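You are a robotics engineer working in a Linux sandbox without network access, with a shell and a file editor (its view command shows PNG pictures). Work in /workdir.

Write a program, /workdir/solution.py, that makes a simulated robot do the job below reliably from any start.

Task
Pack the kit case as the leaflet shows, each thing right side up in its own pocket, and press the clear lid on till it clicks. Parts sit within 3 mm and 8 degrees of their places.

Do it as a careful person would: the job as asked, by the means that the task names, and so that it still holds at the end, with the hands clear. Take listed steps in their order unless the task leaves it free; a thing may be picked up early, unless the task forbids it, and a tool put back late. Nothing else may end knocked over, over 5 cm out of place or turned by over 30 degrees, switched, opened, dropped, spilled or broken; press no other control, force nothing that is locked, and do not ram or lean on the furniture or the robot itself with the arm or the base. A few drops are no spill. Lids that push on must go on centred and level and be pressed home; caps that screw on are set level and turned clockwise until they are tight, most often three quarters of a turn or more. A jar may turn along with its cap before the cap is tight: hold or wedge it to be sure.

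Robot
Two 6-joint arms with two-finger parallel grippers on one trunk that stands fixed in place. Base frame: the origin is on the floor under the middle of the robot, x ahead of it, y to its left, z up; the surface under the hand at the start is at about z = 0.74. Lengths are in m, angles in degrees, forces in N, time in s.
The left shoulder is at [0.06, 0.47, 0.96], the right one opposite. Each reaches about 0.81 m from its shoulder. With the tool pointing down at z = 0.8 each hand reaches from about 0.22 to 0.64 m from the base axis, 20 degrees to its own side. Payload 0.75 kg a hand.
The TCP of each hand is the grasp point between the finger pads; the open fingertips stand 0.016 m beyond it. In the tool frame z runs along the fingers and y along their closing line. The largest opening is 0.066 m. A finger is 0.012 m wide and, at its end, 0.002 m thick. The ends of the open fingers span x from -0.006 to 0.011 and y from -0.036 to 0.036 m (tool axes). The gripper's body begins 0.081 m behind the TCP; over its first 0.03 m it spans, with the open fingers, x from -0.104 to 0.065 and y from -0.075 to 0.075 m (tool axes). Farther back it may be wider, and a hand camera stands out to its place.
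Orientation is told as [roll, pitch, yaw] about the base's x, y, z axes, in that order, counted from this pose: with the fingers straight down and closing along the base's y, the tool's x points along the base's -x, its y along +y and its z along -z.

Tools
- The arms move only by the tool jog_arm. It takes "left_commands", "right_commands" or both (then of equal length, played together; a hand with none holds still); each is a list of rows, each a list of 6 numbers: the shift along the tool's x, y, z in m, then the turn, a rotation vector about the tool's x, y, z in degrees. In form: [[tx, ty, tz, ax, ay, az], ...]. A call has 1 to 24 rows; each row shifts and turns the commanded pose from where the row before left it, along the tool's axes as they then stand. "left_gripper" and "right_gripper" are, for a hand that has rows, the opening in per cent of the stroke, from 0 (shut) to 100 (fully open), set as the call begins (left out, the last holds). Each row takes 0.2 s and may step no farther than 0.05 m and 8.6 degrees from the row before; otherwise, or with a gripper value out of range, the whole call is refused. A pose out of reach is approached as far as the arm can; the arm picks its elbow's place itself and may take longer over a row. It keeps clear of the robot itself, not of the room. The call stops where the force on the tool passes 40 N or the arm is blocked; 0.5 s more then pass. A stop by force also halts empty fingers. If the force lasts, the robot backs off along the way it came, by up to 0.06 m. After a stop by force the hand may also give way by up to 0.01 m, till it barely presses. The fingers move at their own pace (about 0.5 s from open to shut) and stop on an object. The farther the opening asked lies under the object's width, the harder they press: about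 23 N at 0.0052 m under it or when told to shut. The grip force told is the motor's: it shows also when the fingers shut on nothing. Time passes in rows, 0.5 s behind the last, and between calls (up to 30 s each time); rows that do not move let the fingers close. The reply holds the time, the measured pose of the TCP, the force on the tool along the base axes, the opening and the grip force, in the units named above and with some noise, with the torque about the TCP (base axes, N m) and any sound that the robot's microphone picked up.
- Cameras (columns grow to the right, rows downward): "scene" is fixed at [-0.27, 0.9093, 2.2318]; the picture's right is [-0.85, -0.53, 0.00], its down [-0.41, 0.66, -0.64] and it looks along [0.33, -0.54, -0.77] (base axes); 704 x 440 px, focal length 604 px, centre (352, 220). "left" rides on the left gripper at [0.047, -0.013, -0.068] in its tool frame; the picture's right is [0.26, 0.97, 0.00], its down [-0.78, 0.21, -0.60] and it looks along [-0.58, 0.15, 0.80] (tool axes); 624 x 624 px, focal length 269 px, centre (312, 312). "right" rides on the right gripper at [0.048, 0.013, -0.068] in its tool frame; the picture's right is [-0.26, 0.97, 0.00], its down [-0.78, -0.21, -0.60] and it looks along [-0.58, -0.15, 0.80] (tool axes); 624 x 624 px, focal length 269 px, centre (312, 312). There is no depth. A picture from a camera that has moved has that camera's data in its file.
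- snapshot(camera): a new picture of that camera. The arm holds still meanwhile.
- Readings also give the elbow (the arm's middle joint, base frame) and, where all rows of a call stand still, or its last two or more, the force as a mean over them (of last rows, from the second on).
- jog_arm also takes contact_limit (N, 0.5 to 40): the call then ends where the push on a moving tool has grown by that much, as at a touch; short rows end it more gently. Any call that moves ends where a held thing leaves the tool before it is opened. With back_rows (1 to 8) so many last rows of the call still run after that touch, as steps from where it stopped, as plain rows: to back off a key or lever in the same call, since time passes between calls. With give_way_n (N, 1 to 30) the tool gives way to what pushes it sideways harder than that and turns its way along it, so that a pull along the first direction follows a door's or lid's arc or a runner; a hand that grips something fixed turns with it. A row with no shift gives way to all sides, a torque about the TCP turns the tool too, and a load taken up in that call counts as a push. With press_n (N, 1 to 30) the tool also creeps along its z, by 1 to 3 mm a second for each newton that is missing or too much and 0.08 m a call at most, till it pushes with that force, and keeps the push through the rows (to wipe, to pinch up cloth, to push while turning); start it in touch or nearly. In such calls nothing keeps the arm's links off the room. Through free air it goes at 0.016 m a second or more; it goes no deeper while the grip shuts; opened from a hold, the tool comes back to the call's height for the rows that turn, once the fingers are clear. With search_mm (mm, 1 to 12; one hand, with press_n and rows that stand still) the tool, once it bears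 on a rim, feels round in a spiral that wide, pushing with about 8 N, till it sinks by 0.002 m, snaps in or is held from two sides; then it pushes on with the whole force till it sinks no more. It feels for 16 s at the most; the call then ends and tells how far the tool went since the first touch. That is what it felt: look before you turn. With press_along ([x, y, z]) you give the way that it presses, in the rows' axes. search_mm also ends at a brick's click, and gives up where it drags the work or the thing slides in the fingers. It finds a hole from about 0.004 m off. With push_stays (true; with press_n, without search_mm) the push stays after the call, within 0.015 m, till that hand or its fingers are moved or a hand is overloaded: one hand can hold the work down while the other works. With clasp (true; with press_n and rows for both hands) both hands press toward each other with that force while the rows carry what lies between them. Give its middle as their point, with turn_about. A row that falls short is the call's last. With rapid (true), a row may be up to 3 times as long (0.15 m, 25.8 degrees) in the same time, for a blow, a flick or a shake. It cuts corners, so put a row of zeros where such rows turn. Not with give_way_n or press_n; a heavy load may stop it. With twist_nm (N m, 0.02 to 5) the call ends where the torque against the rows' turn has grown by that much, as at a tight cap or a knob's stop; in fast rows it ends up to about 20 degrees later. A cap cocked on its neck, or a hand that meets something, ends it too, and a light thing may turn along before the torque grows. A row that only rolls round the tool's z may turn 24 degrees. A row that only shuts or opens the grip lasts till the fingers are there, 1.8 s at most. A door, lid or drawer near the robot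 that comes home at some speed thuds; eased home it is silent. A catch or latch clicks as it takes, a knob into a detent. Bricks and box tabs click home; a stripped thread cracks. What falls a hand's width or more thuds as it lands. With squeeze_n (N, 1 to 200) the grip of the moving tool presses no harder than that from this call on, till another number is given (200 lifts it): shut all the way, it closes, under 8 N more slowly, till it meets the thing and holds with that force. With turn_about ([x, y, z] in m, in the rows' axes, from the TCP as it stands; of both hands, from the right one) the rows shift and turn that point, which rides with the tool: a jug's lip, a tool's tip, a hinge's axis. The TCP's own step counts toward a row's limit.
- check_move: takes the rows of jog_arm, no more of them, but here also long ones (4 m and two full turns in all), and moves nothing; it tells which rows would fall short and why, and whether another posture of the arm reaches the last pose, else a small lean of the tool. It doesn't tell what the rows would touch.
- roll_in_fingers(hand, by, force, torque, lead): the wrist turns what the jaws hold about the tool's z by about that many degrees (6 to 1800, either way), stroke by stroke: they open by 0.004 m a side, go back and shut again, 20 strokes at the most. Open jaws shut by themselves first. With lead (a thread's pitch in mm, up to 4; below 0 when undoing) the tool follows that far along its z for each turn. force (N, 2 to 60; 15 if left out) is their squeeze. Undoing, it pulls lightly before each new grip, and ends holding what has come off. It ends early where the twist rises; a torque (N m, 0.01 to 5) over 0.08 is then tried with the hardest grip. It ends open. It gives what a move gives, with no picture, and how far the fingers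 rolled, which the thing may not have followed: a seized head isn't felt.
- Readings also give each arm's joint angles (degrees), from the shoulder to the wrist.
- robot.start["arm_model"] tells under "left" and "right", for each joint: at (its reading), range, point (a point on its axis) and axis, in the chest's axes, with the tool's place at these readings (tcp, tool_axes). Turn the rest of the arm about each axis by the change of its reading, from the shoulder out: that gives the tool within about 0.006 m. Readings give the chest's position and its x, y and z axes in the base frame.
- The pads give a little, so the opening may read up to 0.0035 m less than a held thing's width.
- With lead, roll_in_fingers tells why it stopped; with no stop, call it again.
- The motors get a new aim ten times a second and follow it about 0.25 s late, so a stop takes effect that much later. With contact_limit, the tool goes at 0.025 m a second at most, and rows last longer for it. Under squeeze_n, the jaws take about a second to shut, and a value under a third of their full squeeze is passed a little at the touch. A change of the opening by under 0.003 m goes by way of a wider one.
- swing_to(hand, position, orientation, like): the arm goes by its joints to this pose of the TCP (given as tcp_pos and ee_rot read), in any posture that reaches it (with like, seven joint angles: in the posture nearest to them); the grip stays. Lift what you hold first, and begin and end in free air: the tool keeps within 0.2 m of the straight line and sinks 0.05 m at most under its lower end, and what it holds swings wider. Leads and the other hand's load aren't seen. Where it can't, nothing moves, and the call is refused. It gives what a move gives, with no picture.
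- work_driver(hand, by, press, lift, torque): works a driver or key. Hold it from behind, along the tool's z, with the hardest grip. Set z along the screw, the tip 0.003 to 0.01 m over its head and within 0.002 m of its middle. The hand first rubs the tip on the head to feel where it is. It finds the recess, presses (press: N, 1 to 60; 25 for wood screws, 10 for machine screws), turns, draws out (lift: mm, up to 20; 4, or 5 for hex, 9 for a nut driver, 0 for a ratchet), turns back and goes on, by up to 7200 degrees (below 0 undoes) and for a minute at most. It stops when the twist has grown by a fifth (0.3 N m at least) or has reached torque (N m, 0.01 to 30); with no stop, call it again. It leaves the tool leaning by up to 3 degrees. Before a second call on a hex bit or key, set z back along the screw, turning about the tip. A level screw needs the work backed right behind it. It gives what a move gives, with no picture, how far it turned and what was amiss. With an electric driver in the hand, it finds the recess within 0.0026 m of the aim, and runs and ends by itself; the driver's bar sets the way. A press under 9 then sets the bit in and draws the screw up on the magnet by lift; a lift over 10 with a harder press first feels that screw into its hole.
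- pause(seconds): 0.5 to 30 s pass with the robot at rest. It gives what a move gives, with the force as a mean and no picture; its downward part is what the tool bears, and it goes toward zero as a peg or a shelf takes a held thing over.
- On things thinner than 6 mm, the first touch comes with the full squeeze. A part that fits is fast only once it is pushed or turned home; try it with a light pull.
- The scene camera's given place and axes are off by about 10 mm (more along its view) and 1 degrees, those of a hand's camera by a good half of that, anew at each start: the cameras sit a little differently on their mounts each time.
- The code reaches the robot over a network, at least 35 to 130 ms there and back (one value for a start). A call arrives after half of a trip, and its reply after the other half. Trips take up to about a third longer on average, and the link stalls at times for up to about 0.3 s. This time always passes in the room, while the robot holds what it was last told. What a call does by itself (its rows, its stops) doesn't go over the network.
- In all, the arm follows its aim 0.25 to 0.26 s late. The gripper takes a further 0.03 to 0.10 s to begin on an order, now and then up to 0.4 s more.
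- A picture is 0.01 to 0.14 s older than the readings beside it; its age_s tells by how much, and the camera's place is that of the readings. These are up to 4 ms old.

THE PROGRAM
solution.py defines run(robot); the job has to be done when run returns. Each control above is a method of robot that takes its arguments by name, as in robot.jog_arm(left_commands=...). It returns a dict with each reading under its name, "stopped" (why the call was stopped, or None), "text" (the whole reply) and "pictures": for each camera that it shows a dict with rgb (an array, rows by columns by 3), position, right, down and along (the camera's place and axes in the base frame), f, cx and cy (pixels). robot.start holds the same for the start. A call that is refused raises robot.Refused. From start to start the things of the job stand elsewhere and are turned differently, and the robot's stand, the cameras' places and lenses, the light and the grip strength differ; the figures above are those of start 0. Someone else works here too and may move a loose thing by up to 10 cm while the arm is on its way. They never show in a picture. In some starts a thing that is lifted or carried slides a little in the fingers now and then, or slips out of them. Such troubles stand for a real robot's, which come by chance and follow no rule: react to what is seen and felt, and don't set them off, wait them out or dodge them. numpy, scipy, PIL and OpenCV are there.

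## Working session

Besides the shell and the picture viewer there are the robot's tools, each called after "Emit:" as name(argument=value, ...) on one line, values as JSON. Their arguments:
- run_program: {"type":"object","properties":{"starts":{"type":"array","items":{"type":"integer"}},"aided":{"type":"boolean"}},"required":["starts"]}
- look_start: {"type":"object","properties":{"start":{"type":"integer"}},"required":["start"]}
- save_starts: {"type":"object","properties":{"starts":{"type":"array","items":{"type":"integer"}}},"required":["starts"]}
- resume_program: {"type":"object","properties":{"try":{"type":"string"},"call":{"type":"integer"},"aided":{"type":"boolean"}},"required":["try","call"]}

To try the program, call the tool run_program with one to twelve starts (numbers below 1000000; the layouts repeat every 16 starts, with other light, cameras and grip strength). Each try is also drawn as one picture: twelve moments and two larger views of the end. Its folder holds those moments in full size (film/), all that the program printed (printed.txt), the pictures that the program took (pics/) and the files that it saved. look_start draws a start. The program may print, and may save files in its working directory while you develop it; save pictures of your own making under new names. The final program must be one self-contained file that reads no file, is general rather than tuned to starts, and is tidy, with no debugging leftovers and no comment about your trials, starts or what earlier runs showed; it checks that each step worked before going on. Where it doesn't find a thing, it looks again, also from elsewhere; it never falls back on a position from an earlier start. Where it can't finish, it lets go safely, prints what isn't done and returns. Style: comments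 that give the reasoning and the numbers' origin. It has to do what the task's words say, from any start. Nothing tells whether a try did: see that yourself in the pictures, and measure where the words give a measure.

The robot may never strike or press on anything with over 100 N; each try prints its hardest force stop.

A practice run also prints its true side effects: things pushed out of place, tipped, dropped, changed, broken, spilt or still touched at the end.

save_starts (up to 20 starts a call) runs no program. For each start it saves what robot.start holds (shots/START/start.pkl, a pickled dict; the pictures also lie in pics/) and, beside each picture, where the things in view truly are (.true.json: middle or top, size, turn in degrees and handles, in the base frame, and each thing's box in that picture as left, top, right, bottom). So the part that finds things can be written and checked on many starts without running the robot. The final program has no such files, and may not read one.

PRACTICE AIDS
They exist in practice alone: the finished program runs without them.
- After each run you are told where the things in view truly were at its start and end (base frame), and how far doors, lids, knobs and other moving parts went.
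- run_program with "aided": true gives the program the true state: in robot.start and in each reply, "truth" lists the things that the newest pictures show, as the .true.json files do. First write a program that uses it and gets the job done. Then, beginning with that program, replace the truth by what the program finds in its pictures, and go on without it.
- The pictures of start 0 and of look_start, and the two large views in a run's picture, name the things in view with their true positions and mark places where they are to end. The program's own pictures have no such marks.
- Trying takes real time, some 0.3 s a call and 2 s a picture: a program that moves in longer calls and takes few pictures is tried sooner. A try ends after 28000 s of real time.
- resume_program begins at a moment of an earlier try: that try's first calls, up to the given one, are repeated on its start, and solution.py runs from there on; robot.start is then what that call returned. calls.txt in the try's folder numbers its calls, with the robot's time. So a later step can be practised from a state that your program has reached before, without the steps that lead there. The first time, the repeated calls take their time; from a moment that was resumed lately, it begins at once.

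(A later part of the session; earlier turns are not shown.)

```bash
cd /workdir; cat > dev/kin.py <<'E'
import numpy as np
from scipy.spatial.transform import Rotation as Rot
np.set_printoptions(precision=4,suppress=True,linewidth=200)
R0=np.diag([-1.,1,-1])
def rot(rpy): return Rot.from_euler('xyz',rpy,degrees=True).as_matrix()@R0
def Rx(a): c,s=np.cos(a),np.sin(a); return np.array([[1,0,0],[0,c,-s],[0,s,c]])
def Ry(a): c,s=np.cos(a),np.sin(a); return np.array([[c,0,s],[0,1,0],[-s,0,c]])
def Rz(a): c,s=np.cos(a),np.sin(a); return np.array([[c,-s,0],[s,c,0],[0,0,1]])
SH={'left':np.array([.06,.47,.96]),'right':np.array([.06,-.47,.96])}
def canon(h,q):
    q=np.radians(np.array(q,float)[[0,1,3,4,5,6]])
    return q*np.array([-1,1,1,-1,1,-1]) if h=='left' else q
def fk(h,q,frames=False):
    R=Rz(q[0]);p=SH[h].copy();ax=[np.array([0,0,1.])];pt=[p]
    ax.append(R[:,1]);pt.append(p);R=R@Ry(q[1]);p=p+R@[.06,0,.3]
    ax.append(R[:,1]);pt.append(p);R=R@Ry(q[2]);p=p+R@[0,0,.3]
    ax.append(R[:,2]);pt.append(p);R=R@Rz(q[3])
    ax.append(R[:,1]);pt.append(p);R=R@Ry(q[4]);p=p+R@[0,0,.2]
    ax.append(R[:,2]);pt.append(p);R=R@Rz(q[5])
    return (p,R,np.array(ax),np.array(pt)) if frames else (p,R)
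def ik(h,p,R):
    w=p-R[:,2]*.2-SH[h];a=np.arctan2(w[1],w[0]);r=np.hypot(w[0],w[1]);d=np.hypot(r,w[2]);L=np.hypot(.06,.3)
    if d>=L+.3 or d<.05: return None
    up=np.arctan2(r,w[2])-np.arccos((L*L+d*d-.09)/(2*L*d))
    fo=np.arctan2(r-L*np.sin(up),w[2]-L*np.cos(up))
    q2=up-np.arctan2(.06,.3)
    M=(Rz(a)@Ry(fo)).T@R
    return np.array([a,q2,fo-q2,np.arctan2(M[1,2],M[0,2]),np.arccos(M[2,2]),np.arctan2(M[2,1],-M[2,0])])
def ok(q):
    if q is None: return False
    d=np.degrees(q); return -100<d[1]<67 and 6<d[2]<174 and abs(d[3])<170 and 8<d[4]<122 and abs(d[5])<172
if __name__=='__main__':
    import pickle
    for t,o,l in pickle.load(open('runs/003_start0/log.pkl','rb')):
        for h in ['left','right']:
            q=canon(h,l[h+'_joint angles']);p,R=fk(h,q)
            print(h,(p-l[h+'_tcp_pos'])*1000,np.degrees(Rot.from_matrix(R@rot(l[h+'_ee_rot']).T).as_rotvec()),np.degrees(ik(h,np.array(l[h+'_tcp_pos']),rot(l[h+'_ee_rot']))-q))
E
python3 dev/kin.py
```

```text
left [ 0.3606 -0.1681 -0.3294] [ 0.0817  0.1035 -0.1328] [-0.008  -0.1737  0.1119 -0.009  -0.0707 -0.1384]
right [ 0.3621 -0.234  -0.6817] [-0.0301  0.0823  0.0542] [ 0.0556 -0.1128  0.0532 -0.0177 -0.0456  0.105 ]
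left [ 0.4102 -0.2607 -0.2219] [ 0.024   0.0218 -0.1323] [ 0.001  -0.1213  0.0802 -0.0089  0.0087 -0.1293]
right [ 0.278   0.0312 -0.8629] [-0.0099  0.0331 -0.0447] [ 0.0297 -0.1235  0.0517 -0.0218  0.0433  0.002 ]
left [ 0.7142 -0.5185 -0.1199] [-0.0555  0.0781 -0.0095] [-0.0586 -0.1905  0.1705  0.0916 -0.0122 -0.0889]
right [ 0.1227 -0.0861 -0.4584] [-0.0186  0.0294  0.0589] [ 0.0144 -0.0759  0.0442  0.0077 -0.0202  0.0701]
left [ 0.3786 -0.31   -0.1082] [-0.0555  0.0781 -0.0095] [-0.054  -0.1165  0.0971  0.0917 -0.0127 -0.0843]
right [ 0.324   0.3951 -0.8606] [0.0103 0.1538 0.0415] [ 0.0382 -0.2154  0.246  -0.1582 -0.1037  0.1523]
left [ 0.4786 -0.41   -0.1082] [-0.0555  0.0781 -0.0095] [-0.0495 -0.1425  0.1236  0.0917 -0.0132 -0.0798]
right [ 0.2237  0.6868 -0.3368] [ 0.0999 -0.0448  0.0951] [-0.0161 -0.0756  0.064  -0.0674  0.126   0.0757]
left [ 0.4786 -0.51   -0.2082] [-0.0555  0.0781 -0.0095] [-0.0338 -0.1577  0.1194  0.092   0.0062 -0.0642]
right [ 0.0078  0.0255 -0.9854] [-0.0709  0.0651  0.1068] [ 0.0055 -0.4432  0.7167 -0.0346 -0.3327  0.1984]
left [ 0.5249 -0.472   0.3079] [-0.0133 -0.0033 -0.0109] [ 0.0099 -0.1106  0.1732  0.009  -0.0522 -0.0027]
right [-0.3651  0.1314 -0.7402] [-0.0035  0.1192  0.0327] [-0.0054 -0.1156  0.1178 -0.0881 -0.0837  0.0393]
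left [ 0.1429 -0.3015 -0.1974] [ 0.0445  0.0783 -0.0109] [ 0.0256 -0.1214  0.0842  0.0092 -0.0523  0.0129]
right [-0.0771  0.3264 -1.0004] [-0.0095  0.1185  0.0634] [ 0.0013 -1.3057  2.4634 -0.1301 -1.2012  0.3524]
left [ 0.428  -0.5028 -0.3019] [-0.0132 -0.0034 -0.0103] [ 0.0256 -0.1258  0.069   0.0093  0.0673  0.0128]
right [ 0.2356  0.5737 -0.5363] [-0.0264  0.0086  0.0208] [-0.0378 -0.1716  0.2203  0.0115 -0.0744 -0.0045]
left [ 0.428  -0.5028 -0.4019] [-0.0133  0.0966 -0.0103] [-0.0134 -0.1834  0.1071  0.068   0.0049 -0.0391]
right [ 0.2582 -0.1013 -0.4559] [-0.0615  0.0329  0.0669] [ 0.0167 -0.098   0.0887  0.0131 -0.0354  0.0884]
left [ 0.4744 -0.5648 -0.0861] [-0.0711  0.0149 -0.0103] [-0.0088 -0.1181  0.1032  0.0681  0.0436 -0.0348]
right [ 0.2008  0.0125 -0.486 ] [0.0043 0.1453 0.0557] [-0.0045 -0.1694  0.1398  0.0056 -0.1167  0.0451]
```

```bash
cd /workdir; cat > dev/arm.py <<'E'
import pickle,time
LOG=[]
class A:
    def __init__(s,robot,h):
        s.r=robot;s.h=h;s.last=robot.start
        s.p=np.array(robot.start[h+'_tcp_pos']);s.R=rot(robot.start[h+'_ee_rot'])
    def go(s,p,R,grip=None,hold=2,step=0.04,quiet=False,**k):
        p=np.array(p,float)
        rv=Rot.from_matrix(s.R.T@R).as_rotvec()
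        n=int(max(1,np.ceil(np.linalg.norm(p-s.p)/step),np.ceil(np.degrees(np.linalg.norm(rv))/8)))
        rows=[];Rc=s.R
        for i in range(n):
            rows.append(list(Rc.T@(p-s.p)/n)+list(np.degrees(rv/n)))
            Rc=Rc@Rot.from_rotvec(rv/n).as_matrix()
            if not ok(ik(s.h,s.p+(p-s.p)*(i+1)/n,Rc)): print('UNREACH',p); return None
        rows+=[[0]*6]*hold
        while rows:
            a={s.h+'_commands':rows[:24]};rows=rows[24:]
            if grip is not None:a[s.h+'_gripper']=grip
            o=s.r.jog_arm(**a,**k)
        s.p=p;s.R=R;s.last=o
        e=np.degrees(Rot.from_matrix(rot(o[s.h+'_ee_rot'])@R.T).as_rotvec())
        if not quiet: print(s.h,'t',o['time'],'cmd',p,'err mm',(np.array(o[s.h+'_tcp_pos'])-p)*1000,'rot',e.round(1),'F',o[s.h+'_force'],o['stopped'],[k for k in o if 'reach' in k or 'sound' in k])
        return o
    def snap(s,tag):
        o=s.r.snapshot(camera=s.h)
        LOG.append(dict(tag=tag,h=s.h,pic=o['pictures'][s.h],truth=o.get('truth'),rd={k:v for k,v in s.last.items() if k not in('truth','pictures')},cmd=(s.p,s.R)))
        return o
E
cat > dev/e2.py <<'E'
def run(robot):
    L=A(robot,'left');Rr=A(robot,'right')
    L.go([0.3,0.4,1.0],rot([0,0,0]))
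    for y,z in [(-0.12,.88),(0.0,.9),(-0.12,.97),(-0.04,.97),(0.02,.97)]:
        if Rr.go([0.54,y,z],rot([0,-60,15])): Rr.snap('leaf')
    rng=np.random.default_rng(1)
    c=np.array([.418,-.07,.762])
    for a,sg in [(Rr,-1),(L,1)]:
        a.go([.35,sg*.1,.95],rot([0,0,0]))
        for g in [0,25,50,75,100]:
            a.go([.35,sg*.1,.95],rot([0,0,0]),grip=g,hold=5);a.snap('fing')
        n=0
        while n<28:
            az=np.degrees(np.arctan2(c[1]-sg*.47,c[0]-.06))
            R=Rz(np.radians(az))@Rx(np.radians(rng.uniform(-10,10)))@Ry(np.radians(rng.uniform(-30,10)))@Rz(np.radians(rng.uniform(-100,100)))@R0
            p=c+[rng.uniform(-.07,.07),rng.uniform(-.1,.1),0]-R[:,2]*rng.uniform(.08,.2)+R[:,0]*.02
            if not ok(ik(a.h,p,R)): continue
            if a.go(p,R,hold=4): a.snap('cal');n+=1
        a.go(a.p*[1,1,0]+[0,0,.95],a.R)
        a.go([.3,sg*.4,1.0],rot([0,0,0]))
        if a is Rr:
            for p,r in [([.42,-.4,.95],[0,0,0]),([.45,-.4,.88],[0,0,0]),([.55,-.3,.9],[0,0,-80]),([.5,-.3,.95],[0,0,-45])]:
                if a.go(p,rot(r)): a.snap('lid')
            a.go([.3,sg*.4,1.0],rot([0,0,0]))
    for p,r in [([.45,.2,.88],[0,0,0]),([.52,.14,.84],[0,0,0]),([.35,.3,.84],[0,0,0]),([.43,.25,.83],[0,0,0])]:
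        if L.go(p,rot(r)): L.snap('parts')
    pickle.dump(LOG,open('log.pkl','wb'))
E
mk(){ (sed '/^if __name__/,$d' dev/kin.py; cat dev/arm.py $1) > solution.py; }; mk dev/e2.py
```

```text
(no output)
```

Emit:
run_program(starts=[0], aided=true)

```text
start 0: the program ran to its end; ended at 232 s after 166 calls; force stops 0; side effects: none; picture: runs/004_start0/film.png
truly, at the start (base frame, m): kit case middle [0.418, -0.07, 0.751], turned -90.0 degrees; red switch box middle [0.285, -0.137, 0.751], turned 79.0 degrees; brown switch box middle [0.3, -0.511, 0.751], turned 139.0 degrees; blue switch box middle [0.258, -0.433, 0.751], turned -18.0 degrees; white controller pack middle [0.253, -0.218, 0.751], turned 99.0 degrees; white controller pack middle [0.248, -0.316, 0.751], turned 14.0 degrees; purple ball middle [0.453, 0.298, 0.757], turned 108.0 degrees; black ball seat middle [0.568, 0.12, 0.751], turned -10.0 degrees; cable tin middle [0.559, -0.037, 0.752], turned 7.0 degrees; tenting leg middle [0.356, -0.234, 0.757], turned -35.0 degrees; tenting leg middle [0.264, 0.192, 0.757], turned 30.0 degrees; tenting leg middle [0.377, 0.355, 0.757], turned 27.0 degrees; tenting leg middle [0.324, 0.31, 0.757], turned -21.0 degrees; brass knob middle [0.579, 0.031, 0.751], turned 140.0 degrees; brass knob middle [0.398, 0.262, 0.751], turned -60.0 degrees; screw vial middle [0.463, 0.148, 0.76], turned 14.0 degrees
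truly, at the end (base frame, m): kit case middle [0.418, -0.07, 0.751], turned -90.0 degrees; red switch box middle [0.285, -0.137, 0.751], turned 79.0 degrees; brown switch box middle [0.3, -0.511, 0.751], turned 139.0 degrees; blue switch box middle [0.258, -0.433, 0.751], turned -18.0 degrees; white controller pack middle [0.253, -0.218, 0.751], turned 99.0 degrees; white controller pack middle [0.248, -0.316, 0.751], turned 14.0 degrees; purple ball middle [0.453, 0.298, 0.757], turned 108.0 degrees; cable tin middle [0.559, -0.037, 0.752], turned 7.0 degrees; tenting leg middle [0.356, -0.234, 0.757], turned -35.0 degrees; tenting leg middle [0.264, 0.192, 0.757], turned 30.0 degrees; tenting leg middle [0.377, 0.355, 0.757], turned 27.0 degrees; tenting leg middle [0.324, 0.31, 0.757], turned -21.0 degrees; brass knob middle [0.579, 0.031, 0.751], turned 140.0 degrees; brass knob middle [0.398, 0.262, 0.751], turned -60.0 degrees; screw vial middle [0.463, 0.148, 0.76], turned 14.0 degrees; lube pot middle [0.603, 0.214, 0.754], turned -136.0 degrees
712 -0.1296  1.7867] rot [-0.1 -0.2 -0.6] F [-15.0, 26.9, -2.8] None []
left t 181.3 cmd [ 0.3947 -0.009   0.8903] err mm [ -0.1238   0.263  -17.8788] rot [ 1.2  0.9 -0.3] F [12.8, -19.4, -3.2] None []
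left t 183.5 cmd [ 0.4313 -0.0329  0.8402] err mm [-1.1528 -0.5963  2.3056] rot [-0.3 -0.1 -0.2] F [-20.8, 26.4, -1.2] None []
left t 187.1 cmd [0.3881 0.0645 0.8962] err mm [  2.7433   1.5247 -12.8985] rot [ 1.2  0.9 -0.1] F [12.8, -14.0, -4.2] None []
left t 190.5 cmd [ 0.4255 -0.0369  0.9136] err mm [2.3611 0.4892 2.9729] rot [-0.1 -0.2  0.1] F [5.2, -4.2, 4.5] None []
left t 192.5 cmd [ 0.381  -0.0762  0.9444] err mm [ 1.0894 -0.1733  3.135 ] rot [ 0.2 -0.5 -0.3] F [-4.8, 9.0, 0.9] None []
left t 195.5 cmd [0.3539 0.0593 0.9513] err mm [ -1.2555  -1.1254 -12.5607] rot [ 1.5  0.8 -0.2] F [11.8, -19.3, 2.1] None []
left t 199.2 cmd [ 0.3279 -0.066   0.8936] err mm [1.4093 2.9211 3.0084] rot [ 0.1 -0.3 -0.2] F [-10.2, 22.9, -3.0] None []
left t 202.1 cmd [ 0.3456 -0.0386  0.8445] err mm [ 0.4814 -1.1545  7.335 ] rot [-0.5 -0.6 -0.4] F [-1.3, -0.3, 3.8] None []
left t 204.1 cmd [0.427  0.0233 0.845 ] err mm [ -2.268    0.9405 -17.4604] rot [ 1.1  1.2 -0.5] F [17.1, -17.4, -4.5] None []
left t 207.8 cmd [ 0.3481 -0.0675  0.8832] err mm [1.0709 1.8654 3.1689] rot [-0.1 -0.3  0. ] F [-13.3, 24.8, -2.4] None []
left t 210.1 cmd [0.4119 0.0108 0.8663] err mm [-0.3002 -2.045   3.382 ] rot [-0.3 -0.3 -0.3] F [-21.2, 27.1, -2.5] None []
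left t 214.1 cmd [ 0.4358 -0.0134  0.8499] err mm [ -3.6402   1.9777 -13.1682] rot [ 1.4  0.9 -0.1] F [1.9, -2.5, -1.7] None []
left t 217.1 cmd [0.4559 0.0277 0.8651] err mm [ -1.5019   1.3026 -12.1561] rot [ 1.1  0.7 -0.3] F [-9.2, 11.5, -5.7] None []
left t 219.4 cmd [ 0.3147 -0.0725  0.9284] err mm [ -0.7097   0.5452 -14.4021] rot [ 1.6  0.1 -0.1] F [-3.6, 11.9, -7.9] None []
left t 220.6 cmd [ 0.3147 -0.0725  0.95  ] err mm [ -0.2097   0.2452 -12.7   ] rot [ 1.5 -0.1 -0.1] F [-4.8, 14.5, -7.8] None []
left t 224.4 cmd [0.3 0.4 1. ] err mm [ 3.2  0.1 -3.1] rot [-0.5  0.  -0.2] F [12.1, -4.2, 1.3] None []
left t 226.7 cmd [0.45 0.2  0.88] err mm [-1.3  1.1  2.3] rot [-0.5 -0.3 -0. ] F [-15.8, 12.1, -1.0] None []
left t 228.3 cmd [0.52 0.14 0.84] err mm [-0.7 -1.3  2.9] rot [-0.5 -0.2 -0.1] F [-24.0, 17.5, -0.4] None []
left t 230.5 cmd [0.35 0.3  0.84] err mm [-3.   0.3 -4.5] rot [ 0.2  0.8 -0.3] F [12.8, -8.4, -4.8] None []
left t 232.1 cmd [0.43 0.25 0.83] err mm [-1.8  1.3  2.5] rot [-0.5 -0.4 -0.1] F [-14.3, 9.3, 1.3] None []
```

```bash
cd /workdir; cat > dev/sheet.py <<'E'
import pickle,sys
from PIL import Image
def sheet(ims,out,cols=3,scale=1,flip=True):
    s=int(624*scale)
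    W=Image.new('RGB',(s*cols,s*((len(ims)+cols-1)//cols)))
    for k,im in enumerate(ims):
        im=Image.fromarray(im)
        if flip: im=im.rotate(180)
        W.paste(im.resize((s,s),Image.LANCZOS),((k%cols)*s,(k//cols)*s))
    W.save(out)
E
python3 -c "
import sys;sys.path.insert(0,'dev')
from sheet import *
L=pickle.load(open('runs/004_start0/log.pkl','rb'))
print([l['tag'] for l in L])
sheet([l['pic']['rgb'] for l in L if l['tag']=='leaf'],'/tmp/a.png',cols=2,scale=1.4)
sheet([l['pic']['rgb'] for l in L if l['tag'] in('lid','parts')],'/tmp/b.png',cols=3)
"; head -20 runs/004_start0/printed.txt
```

```text
['leaf', 'leaf', 'leaf', 'leaf', 'leaf', 'fing', 'fing', 'fing', 'fing', 'fing', 'cal', 'cal', 'cal', 'cal', 'cal', 'cal', 'cal', 'cal', 'cal', 'cal', 'cal', 'cal', 'cal', 'cal', 'cal', 'cal', 'cal', 'cal', 'cal', 'cal', 'cal', 'cal', 'cal', 'cal', 'cal', 'cal', 'cal', 'cal', 'lid', 'lid', 'lid', 'lid', 'fing', 'fing', 'fing', 'fing', 'fing', 'cal', 'cal', 'cal', 'cal', 'cal', 'cal', 'cal', 'cal', 'cal', 'cal', 'cal', 'cal', 'cal', 'cal', 'cal', 'cal', 'cal', 'cal', 'cal', 'cal', 'cal', 'cal', 'cal', 'cal', 'cal', 'cal', 'cal', 'cal', 'parts', 'parts', 'parts', 'parts']
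left t 2.4 cmd [0.3 0.4 1. ] err mm [-0.1 -0.5 -1.8] rot [-0.3  0.6 -0.3] F [12.9, -5.6, 3.9] None []
right t 4.9 cmd [ 0.54 -0.12  0.88] err mm [0.4 1.6 6.3] rot [ 0.8 -0.4  0. ] F [1.5, 0.8, 4.3] None []
right t 6.8 cmd [0.54 0.   0.9 ] err mm [ 0.7 -3.2  3.3] rot [ 0.2  0.1 -0.1] F [-12.4, -19.1, 2.9] None []
right t 8.6 cmd [ 0.54 -0.12  0.97] err mm [  1.1   2.7 -14.9] rot [-0.7  1.1 -0.1] F [11.8, 13.4, -6.1] None []
right t 9.9 cmd [ 0.54 -0.04  0.97] err mm [-1.3 -0.7  2.7] rot [ 0.3  0.1 -0.1] F [-12.1, -17.7, 0.2] None []
right t 11.3 cmd [0.54 0.02 0.97] err mm [-1.  -0.9  2.7] rot [ 0.2  0.1 -0.1] F [-14.2, -21.6, -0.6] None []
right t 13.9 cmd [ 0.35 -0.1   0.95] err mm [ 0.1  2.5 -9.5] rot [-0.7  0.6  0. ] F [13.0, 16.6, -0.6] None []
right t 16.1 cmd [ 0.35 -0.1   0.95] err mm [ 0.3  1.2 -9.2] rot [-0.9  0.7  0. ] F [10.2, 12.0, -2.8] None []
right t 18.1 cmd [ 0.35 -0.1   0.95] err mm [ 0.   0.8 -9.4] rot [-0.9  0.7  0. ] F [12.3, 17.6, 1.1] None []
right t 19.9 cmd [ 0.35 -0.1   0.95] err mm [-0.4  0.5 -9.1] rot [-0.8  0.8  0. ] F [4.5, 7.6, -2.5] None []
right t 21.9 cmd [ 0.35 -0.1   0.95] err mm [-0.2  0.7 -9.1] rot [-0.7  0.7  0. ] F [12.9, 17.1, 0.5] None []
right t 23.9 cmd [ 0.35 -0.1   0.95] err mm [-0.8 -0.2 -8.8] rot [-1.   0.8  0. ] F [4.9, 5.0, -3.3] None []
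right t 26.9 cmd [ 0.3305 -0.0716  0.8966] err mm [ 0.4295 -1.0211 -9.28  ] rot [-1.2  0.5 -0.1] F [11.4, 14.7, -1.5] None []
right t 29.7 cmd [ 0.3883 -0.1386  0.8898] err mm [-1.8444 -0.4002  4.1386] rot [ 0.3 -0.3  0.2] F [-13.4, -13.9, -2.2] None []
right t 33.5 cmd [ 0.3325 -0.1288  0.9447] err mm [ 1.3869 -0.2042 -6.2646] rot [-1.2  0.5 -0.7] F [8.5, 14.0, -0.4] None []
right t 36.3 cmd [ 0.3968 -0.1781  0.955 ] err mm [-2.2064 -0.1458  3.0875] rot [ 0.5 -0.2  0.3] F [-14.0, -10.1, -4.3] None []
right t 38.5 cmd [ 0.3984 -0.1265  0.9259] err mm [ 0.4055 -0.9056 -9.0179] rot [-0.6  1.1 -0.3] F [14.0, 12.2, -1.1] None []
right t 40.9 cmd [ 0.3018 -0.0565  0.9364] err mm [ 0.3346 -4.3348  2.5409] rot [ 0.1 -0.2 -0.2] F [-7.3, -16.1, -4.7] None []
right t 44.3 cmd [ 0.3941 -0.1314  0.9193] err mm [-0.2386  0.9386 -8.3963] rot [-0.7  0.6 -0.1] F [11.0, 11.8, -1.4] None []
right t 46.7 cmd [ 0.4459 -0.1307  0.939 ] err mm [-1.6937  1.5798  3.2151] rot [0.2 0.2 0. ] F [-17.6, -16.7, -5.1] None []
```

View /tmp/a.png

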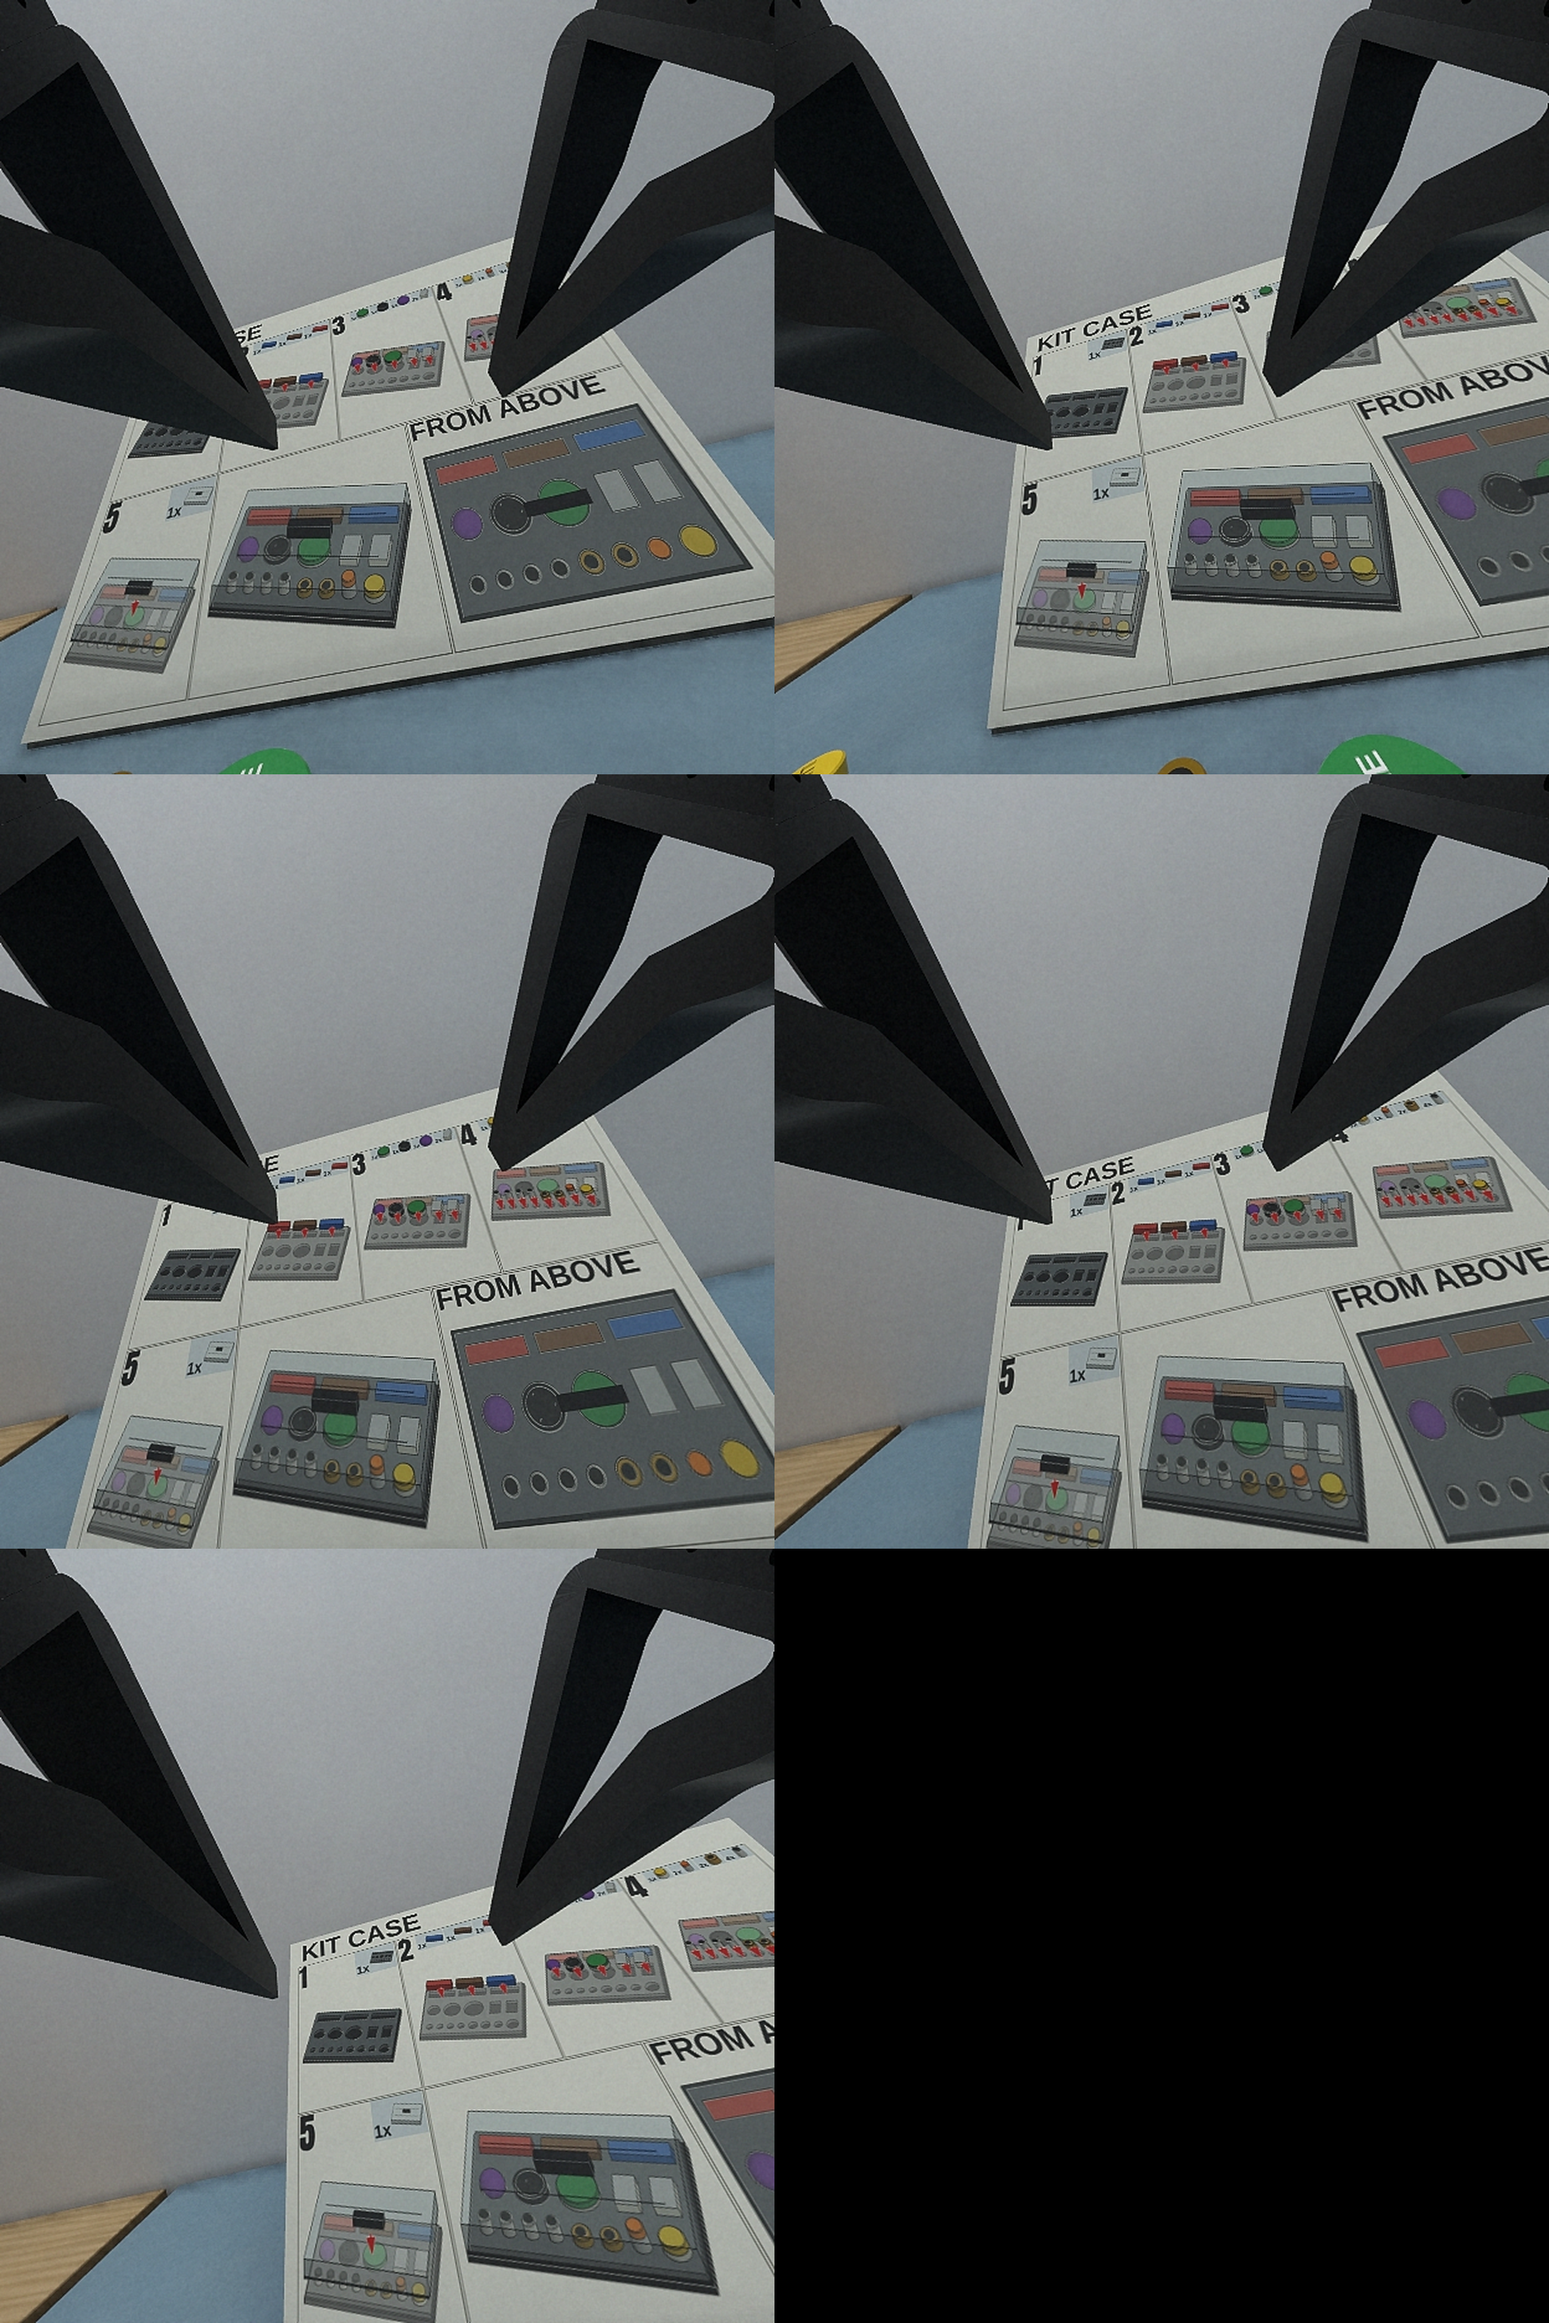

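View /tmp/b.png

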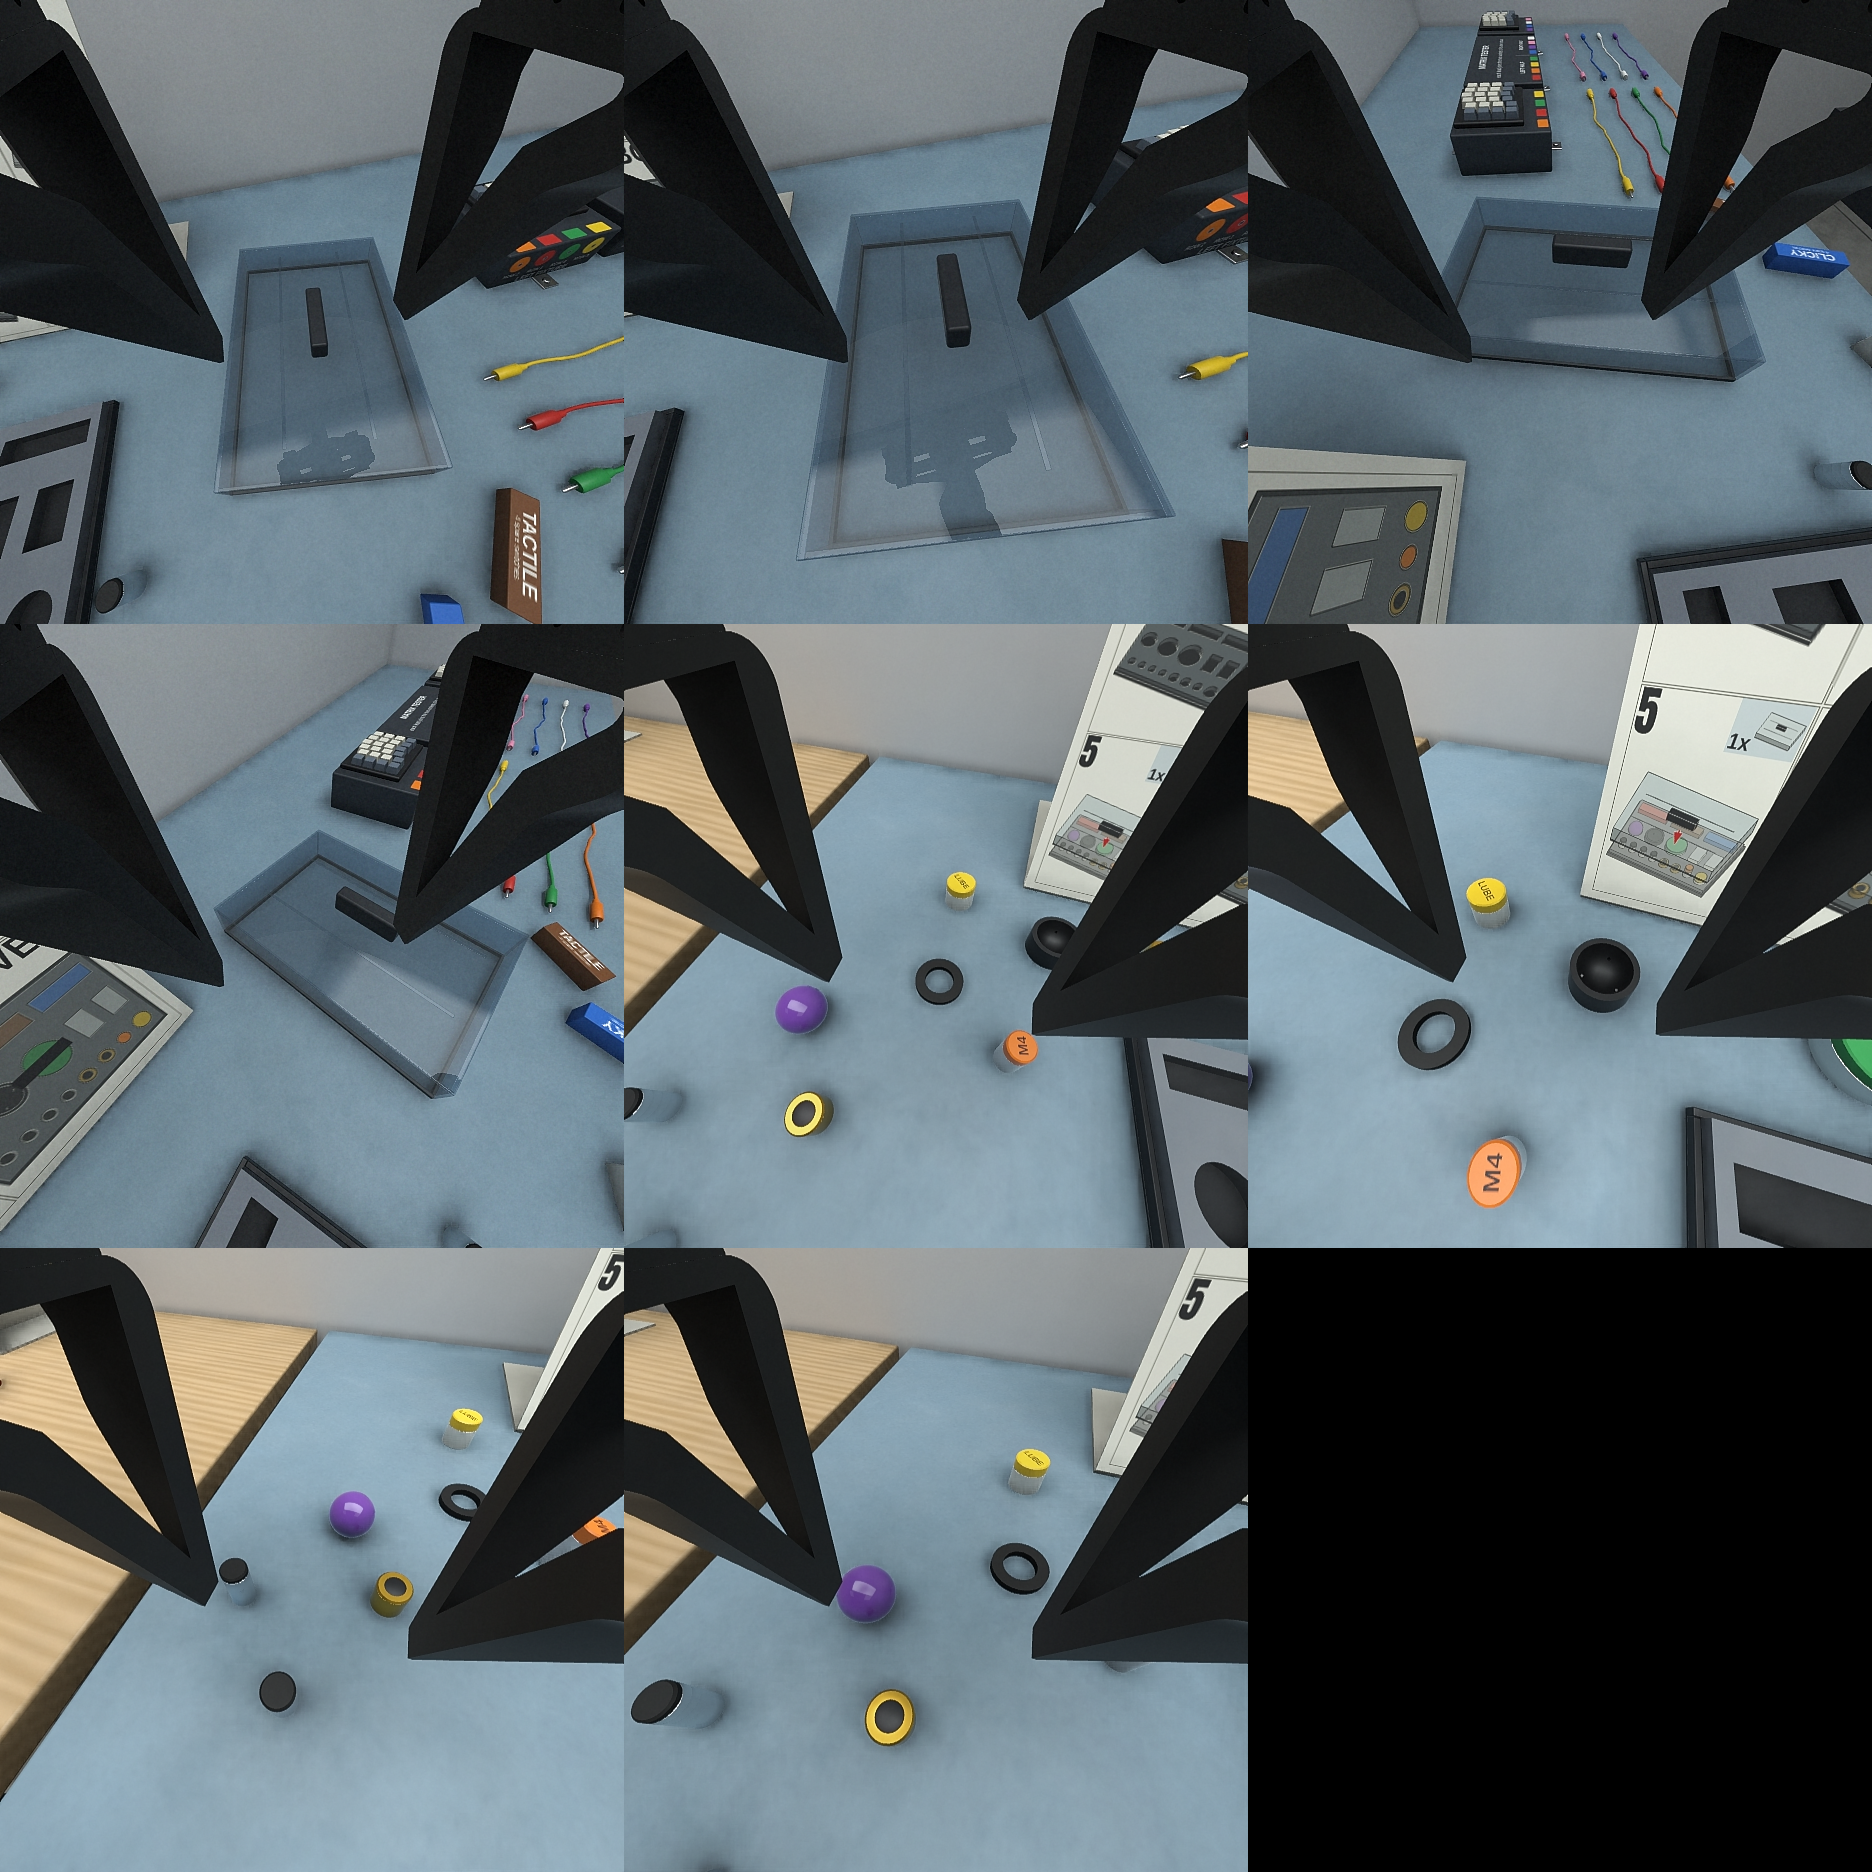

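```bash
cd /workdir; cat > dev/t1.py <<'E'
import sys;sys.path.insert(0,'dev')
from kin import *
import pickle,cv2
L=pickle.load(open('runs/004_start0/log.pkl','rb'))
def rect(pic,o,ex,ey,w,h,res):
    Rc=np.array([pic['right'],pic['down'],pic['along']]);K=np.array([[pic['f'],0,pic['cx']],[0,pic['f'],pic['cy']],[0,0,1]])
    H=K@Rc@np.c_[ex*res,ey*res,o-ex*res*w/2-ey*res*h/2-pic['position']]
    return cv2.warpPerspective(pic['rgb'],H,(w,h),flags=cv2.WARP_INVERSE_MAP|cv2.INTER_CUBIC)
C=[l for l in L if l['tag']=='cal']
ims=[rect(l['pic'],np.array([.418,-.07,.762]),np.array([0,-1.,0]),np.array([-1.,0,0]),400,300,.001) for l in C[::3][:16]]
cv2.imwrite('/tmp/a.png',np.vstack([np.hstack(ims[i*4:i*4+4]) for i in range(4)])[...,::-1])
print([t for t in L[-1]['truth'] if 'lube' in t['name']]); print([t['name'] for t in L[39]['truth']])
E
python3 dev/t1.py
```

```text
[{'name': 'lube pot', 'centre': [0.603, 0.214, 0.754], 'size': [0.028, 0.028, 0.028], 'yaw': -136.0, 'tilt': 0, 'foot_top_z': [0.74, 0.768]}]
['kit case', 'red switch box', 'brown switch box', 'blue switch box', 'white controller pack', 'white controller pack', 'purple ball', 'black ball seat', 'cable tin', 'tenting leg', 'tenting leg', 'tenting leg', 'tenting leg', 'brass knob', 'brass knob', 'screw vial']
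```

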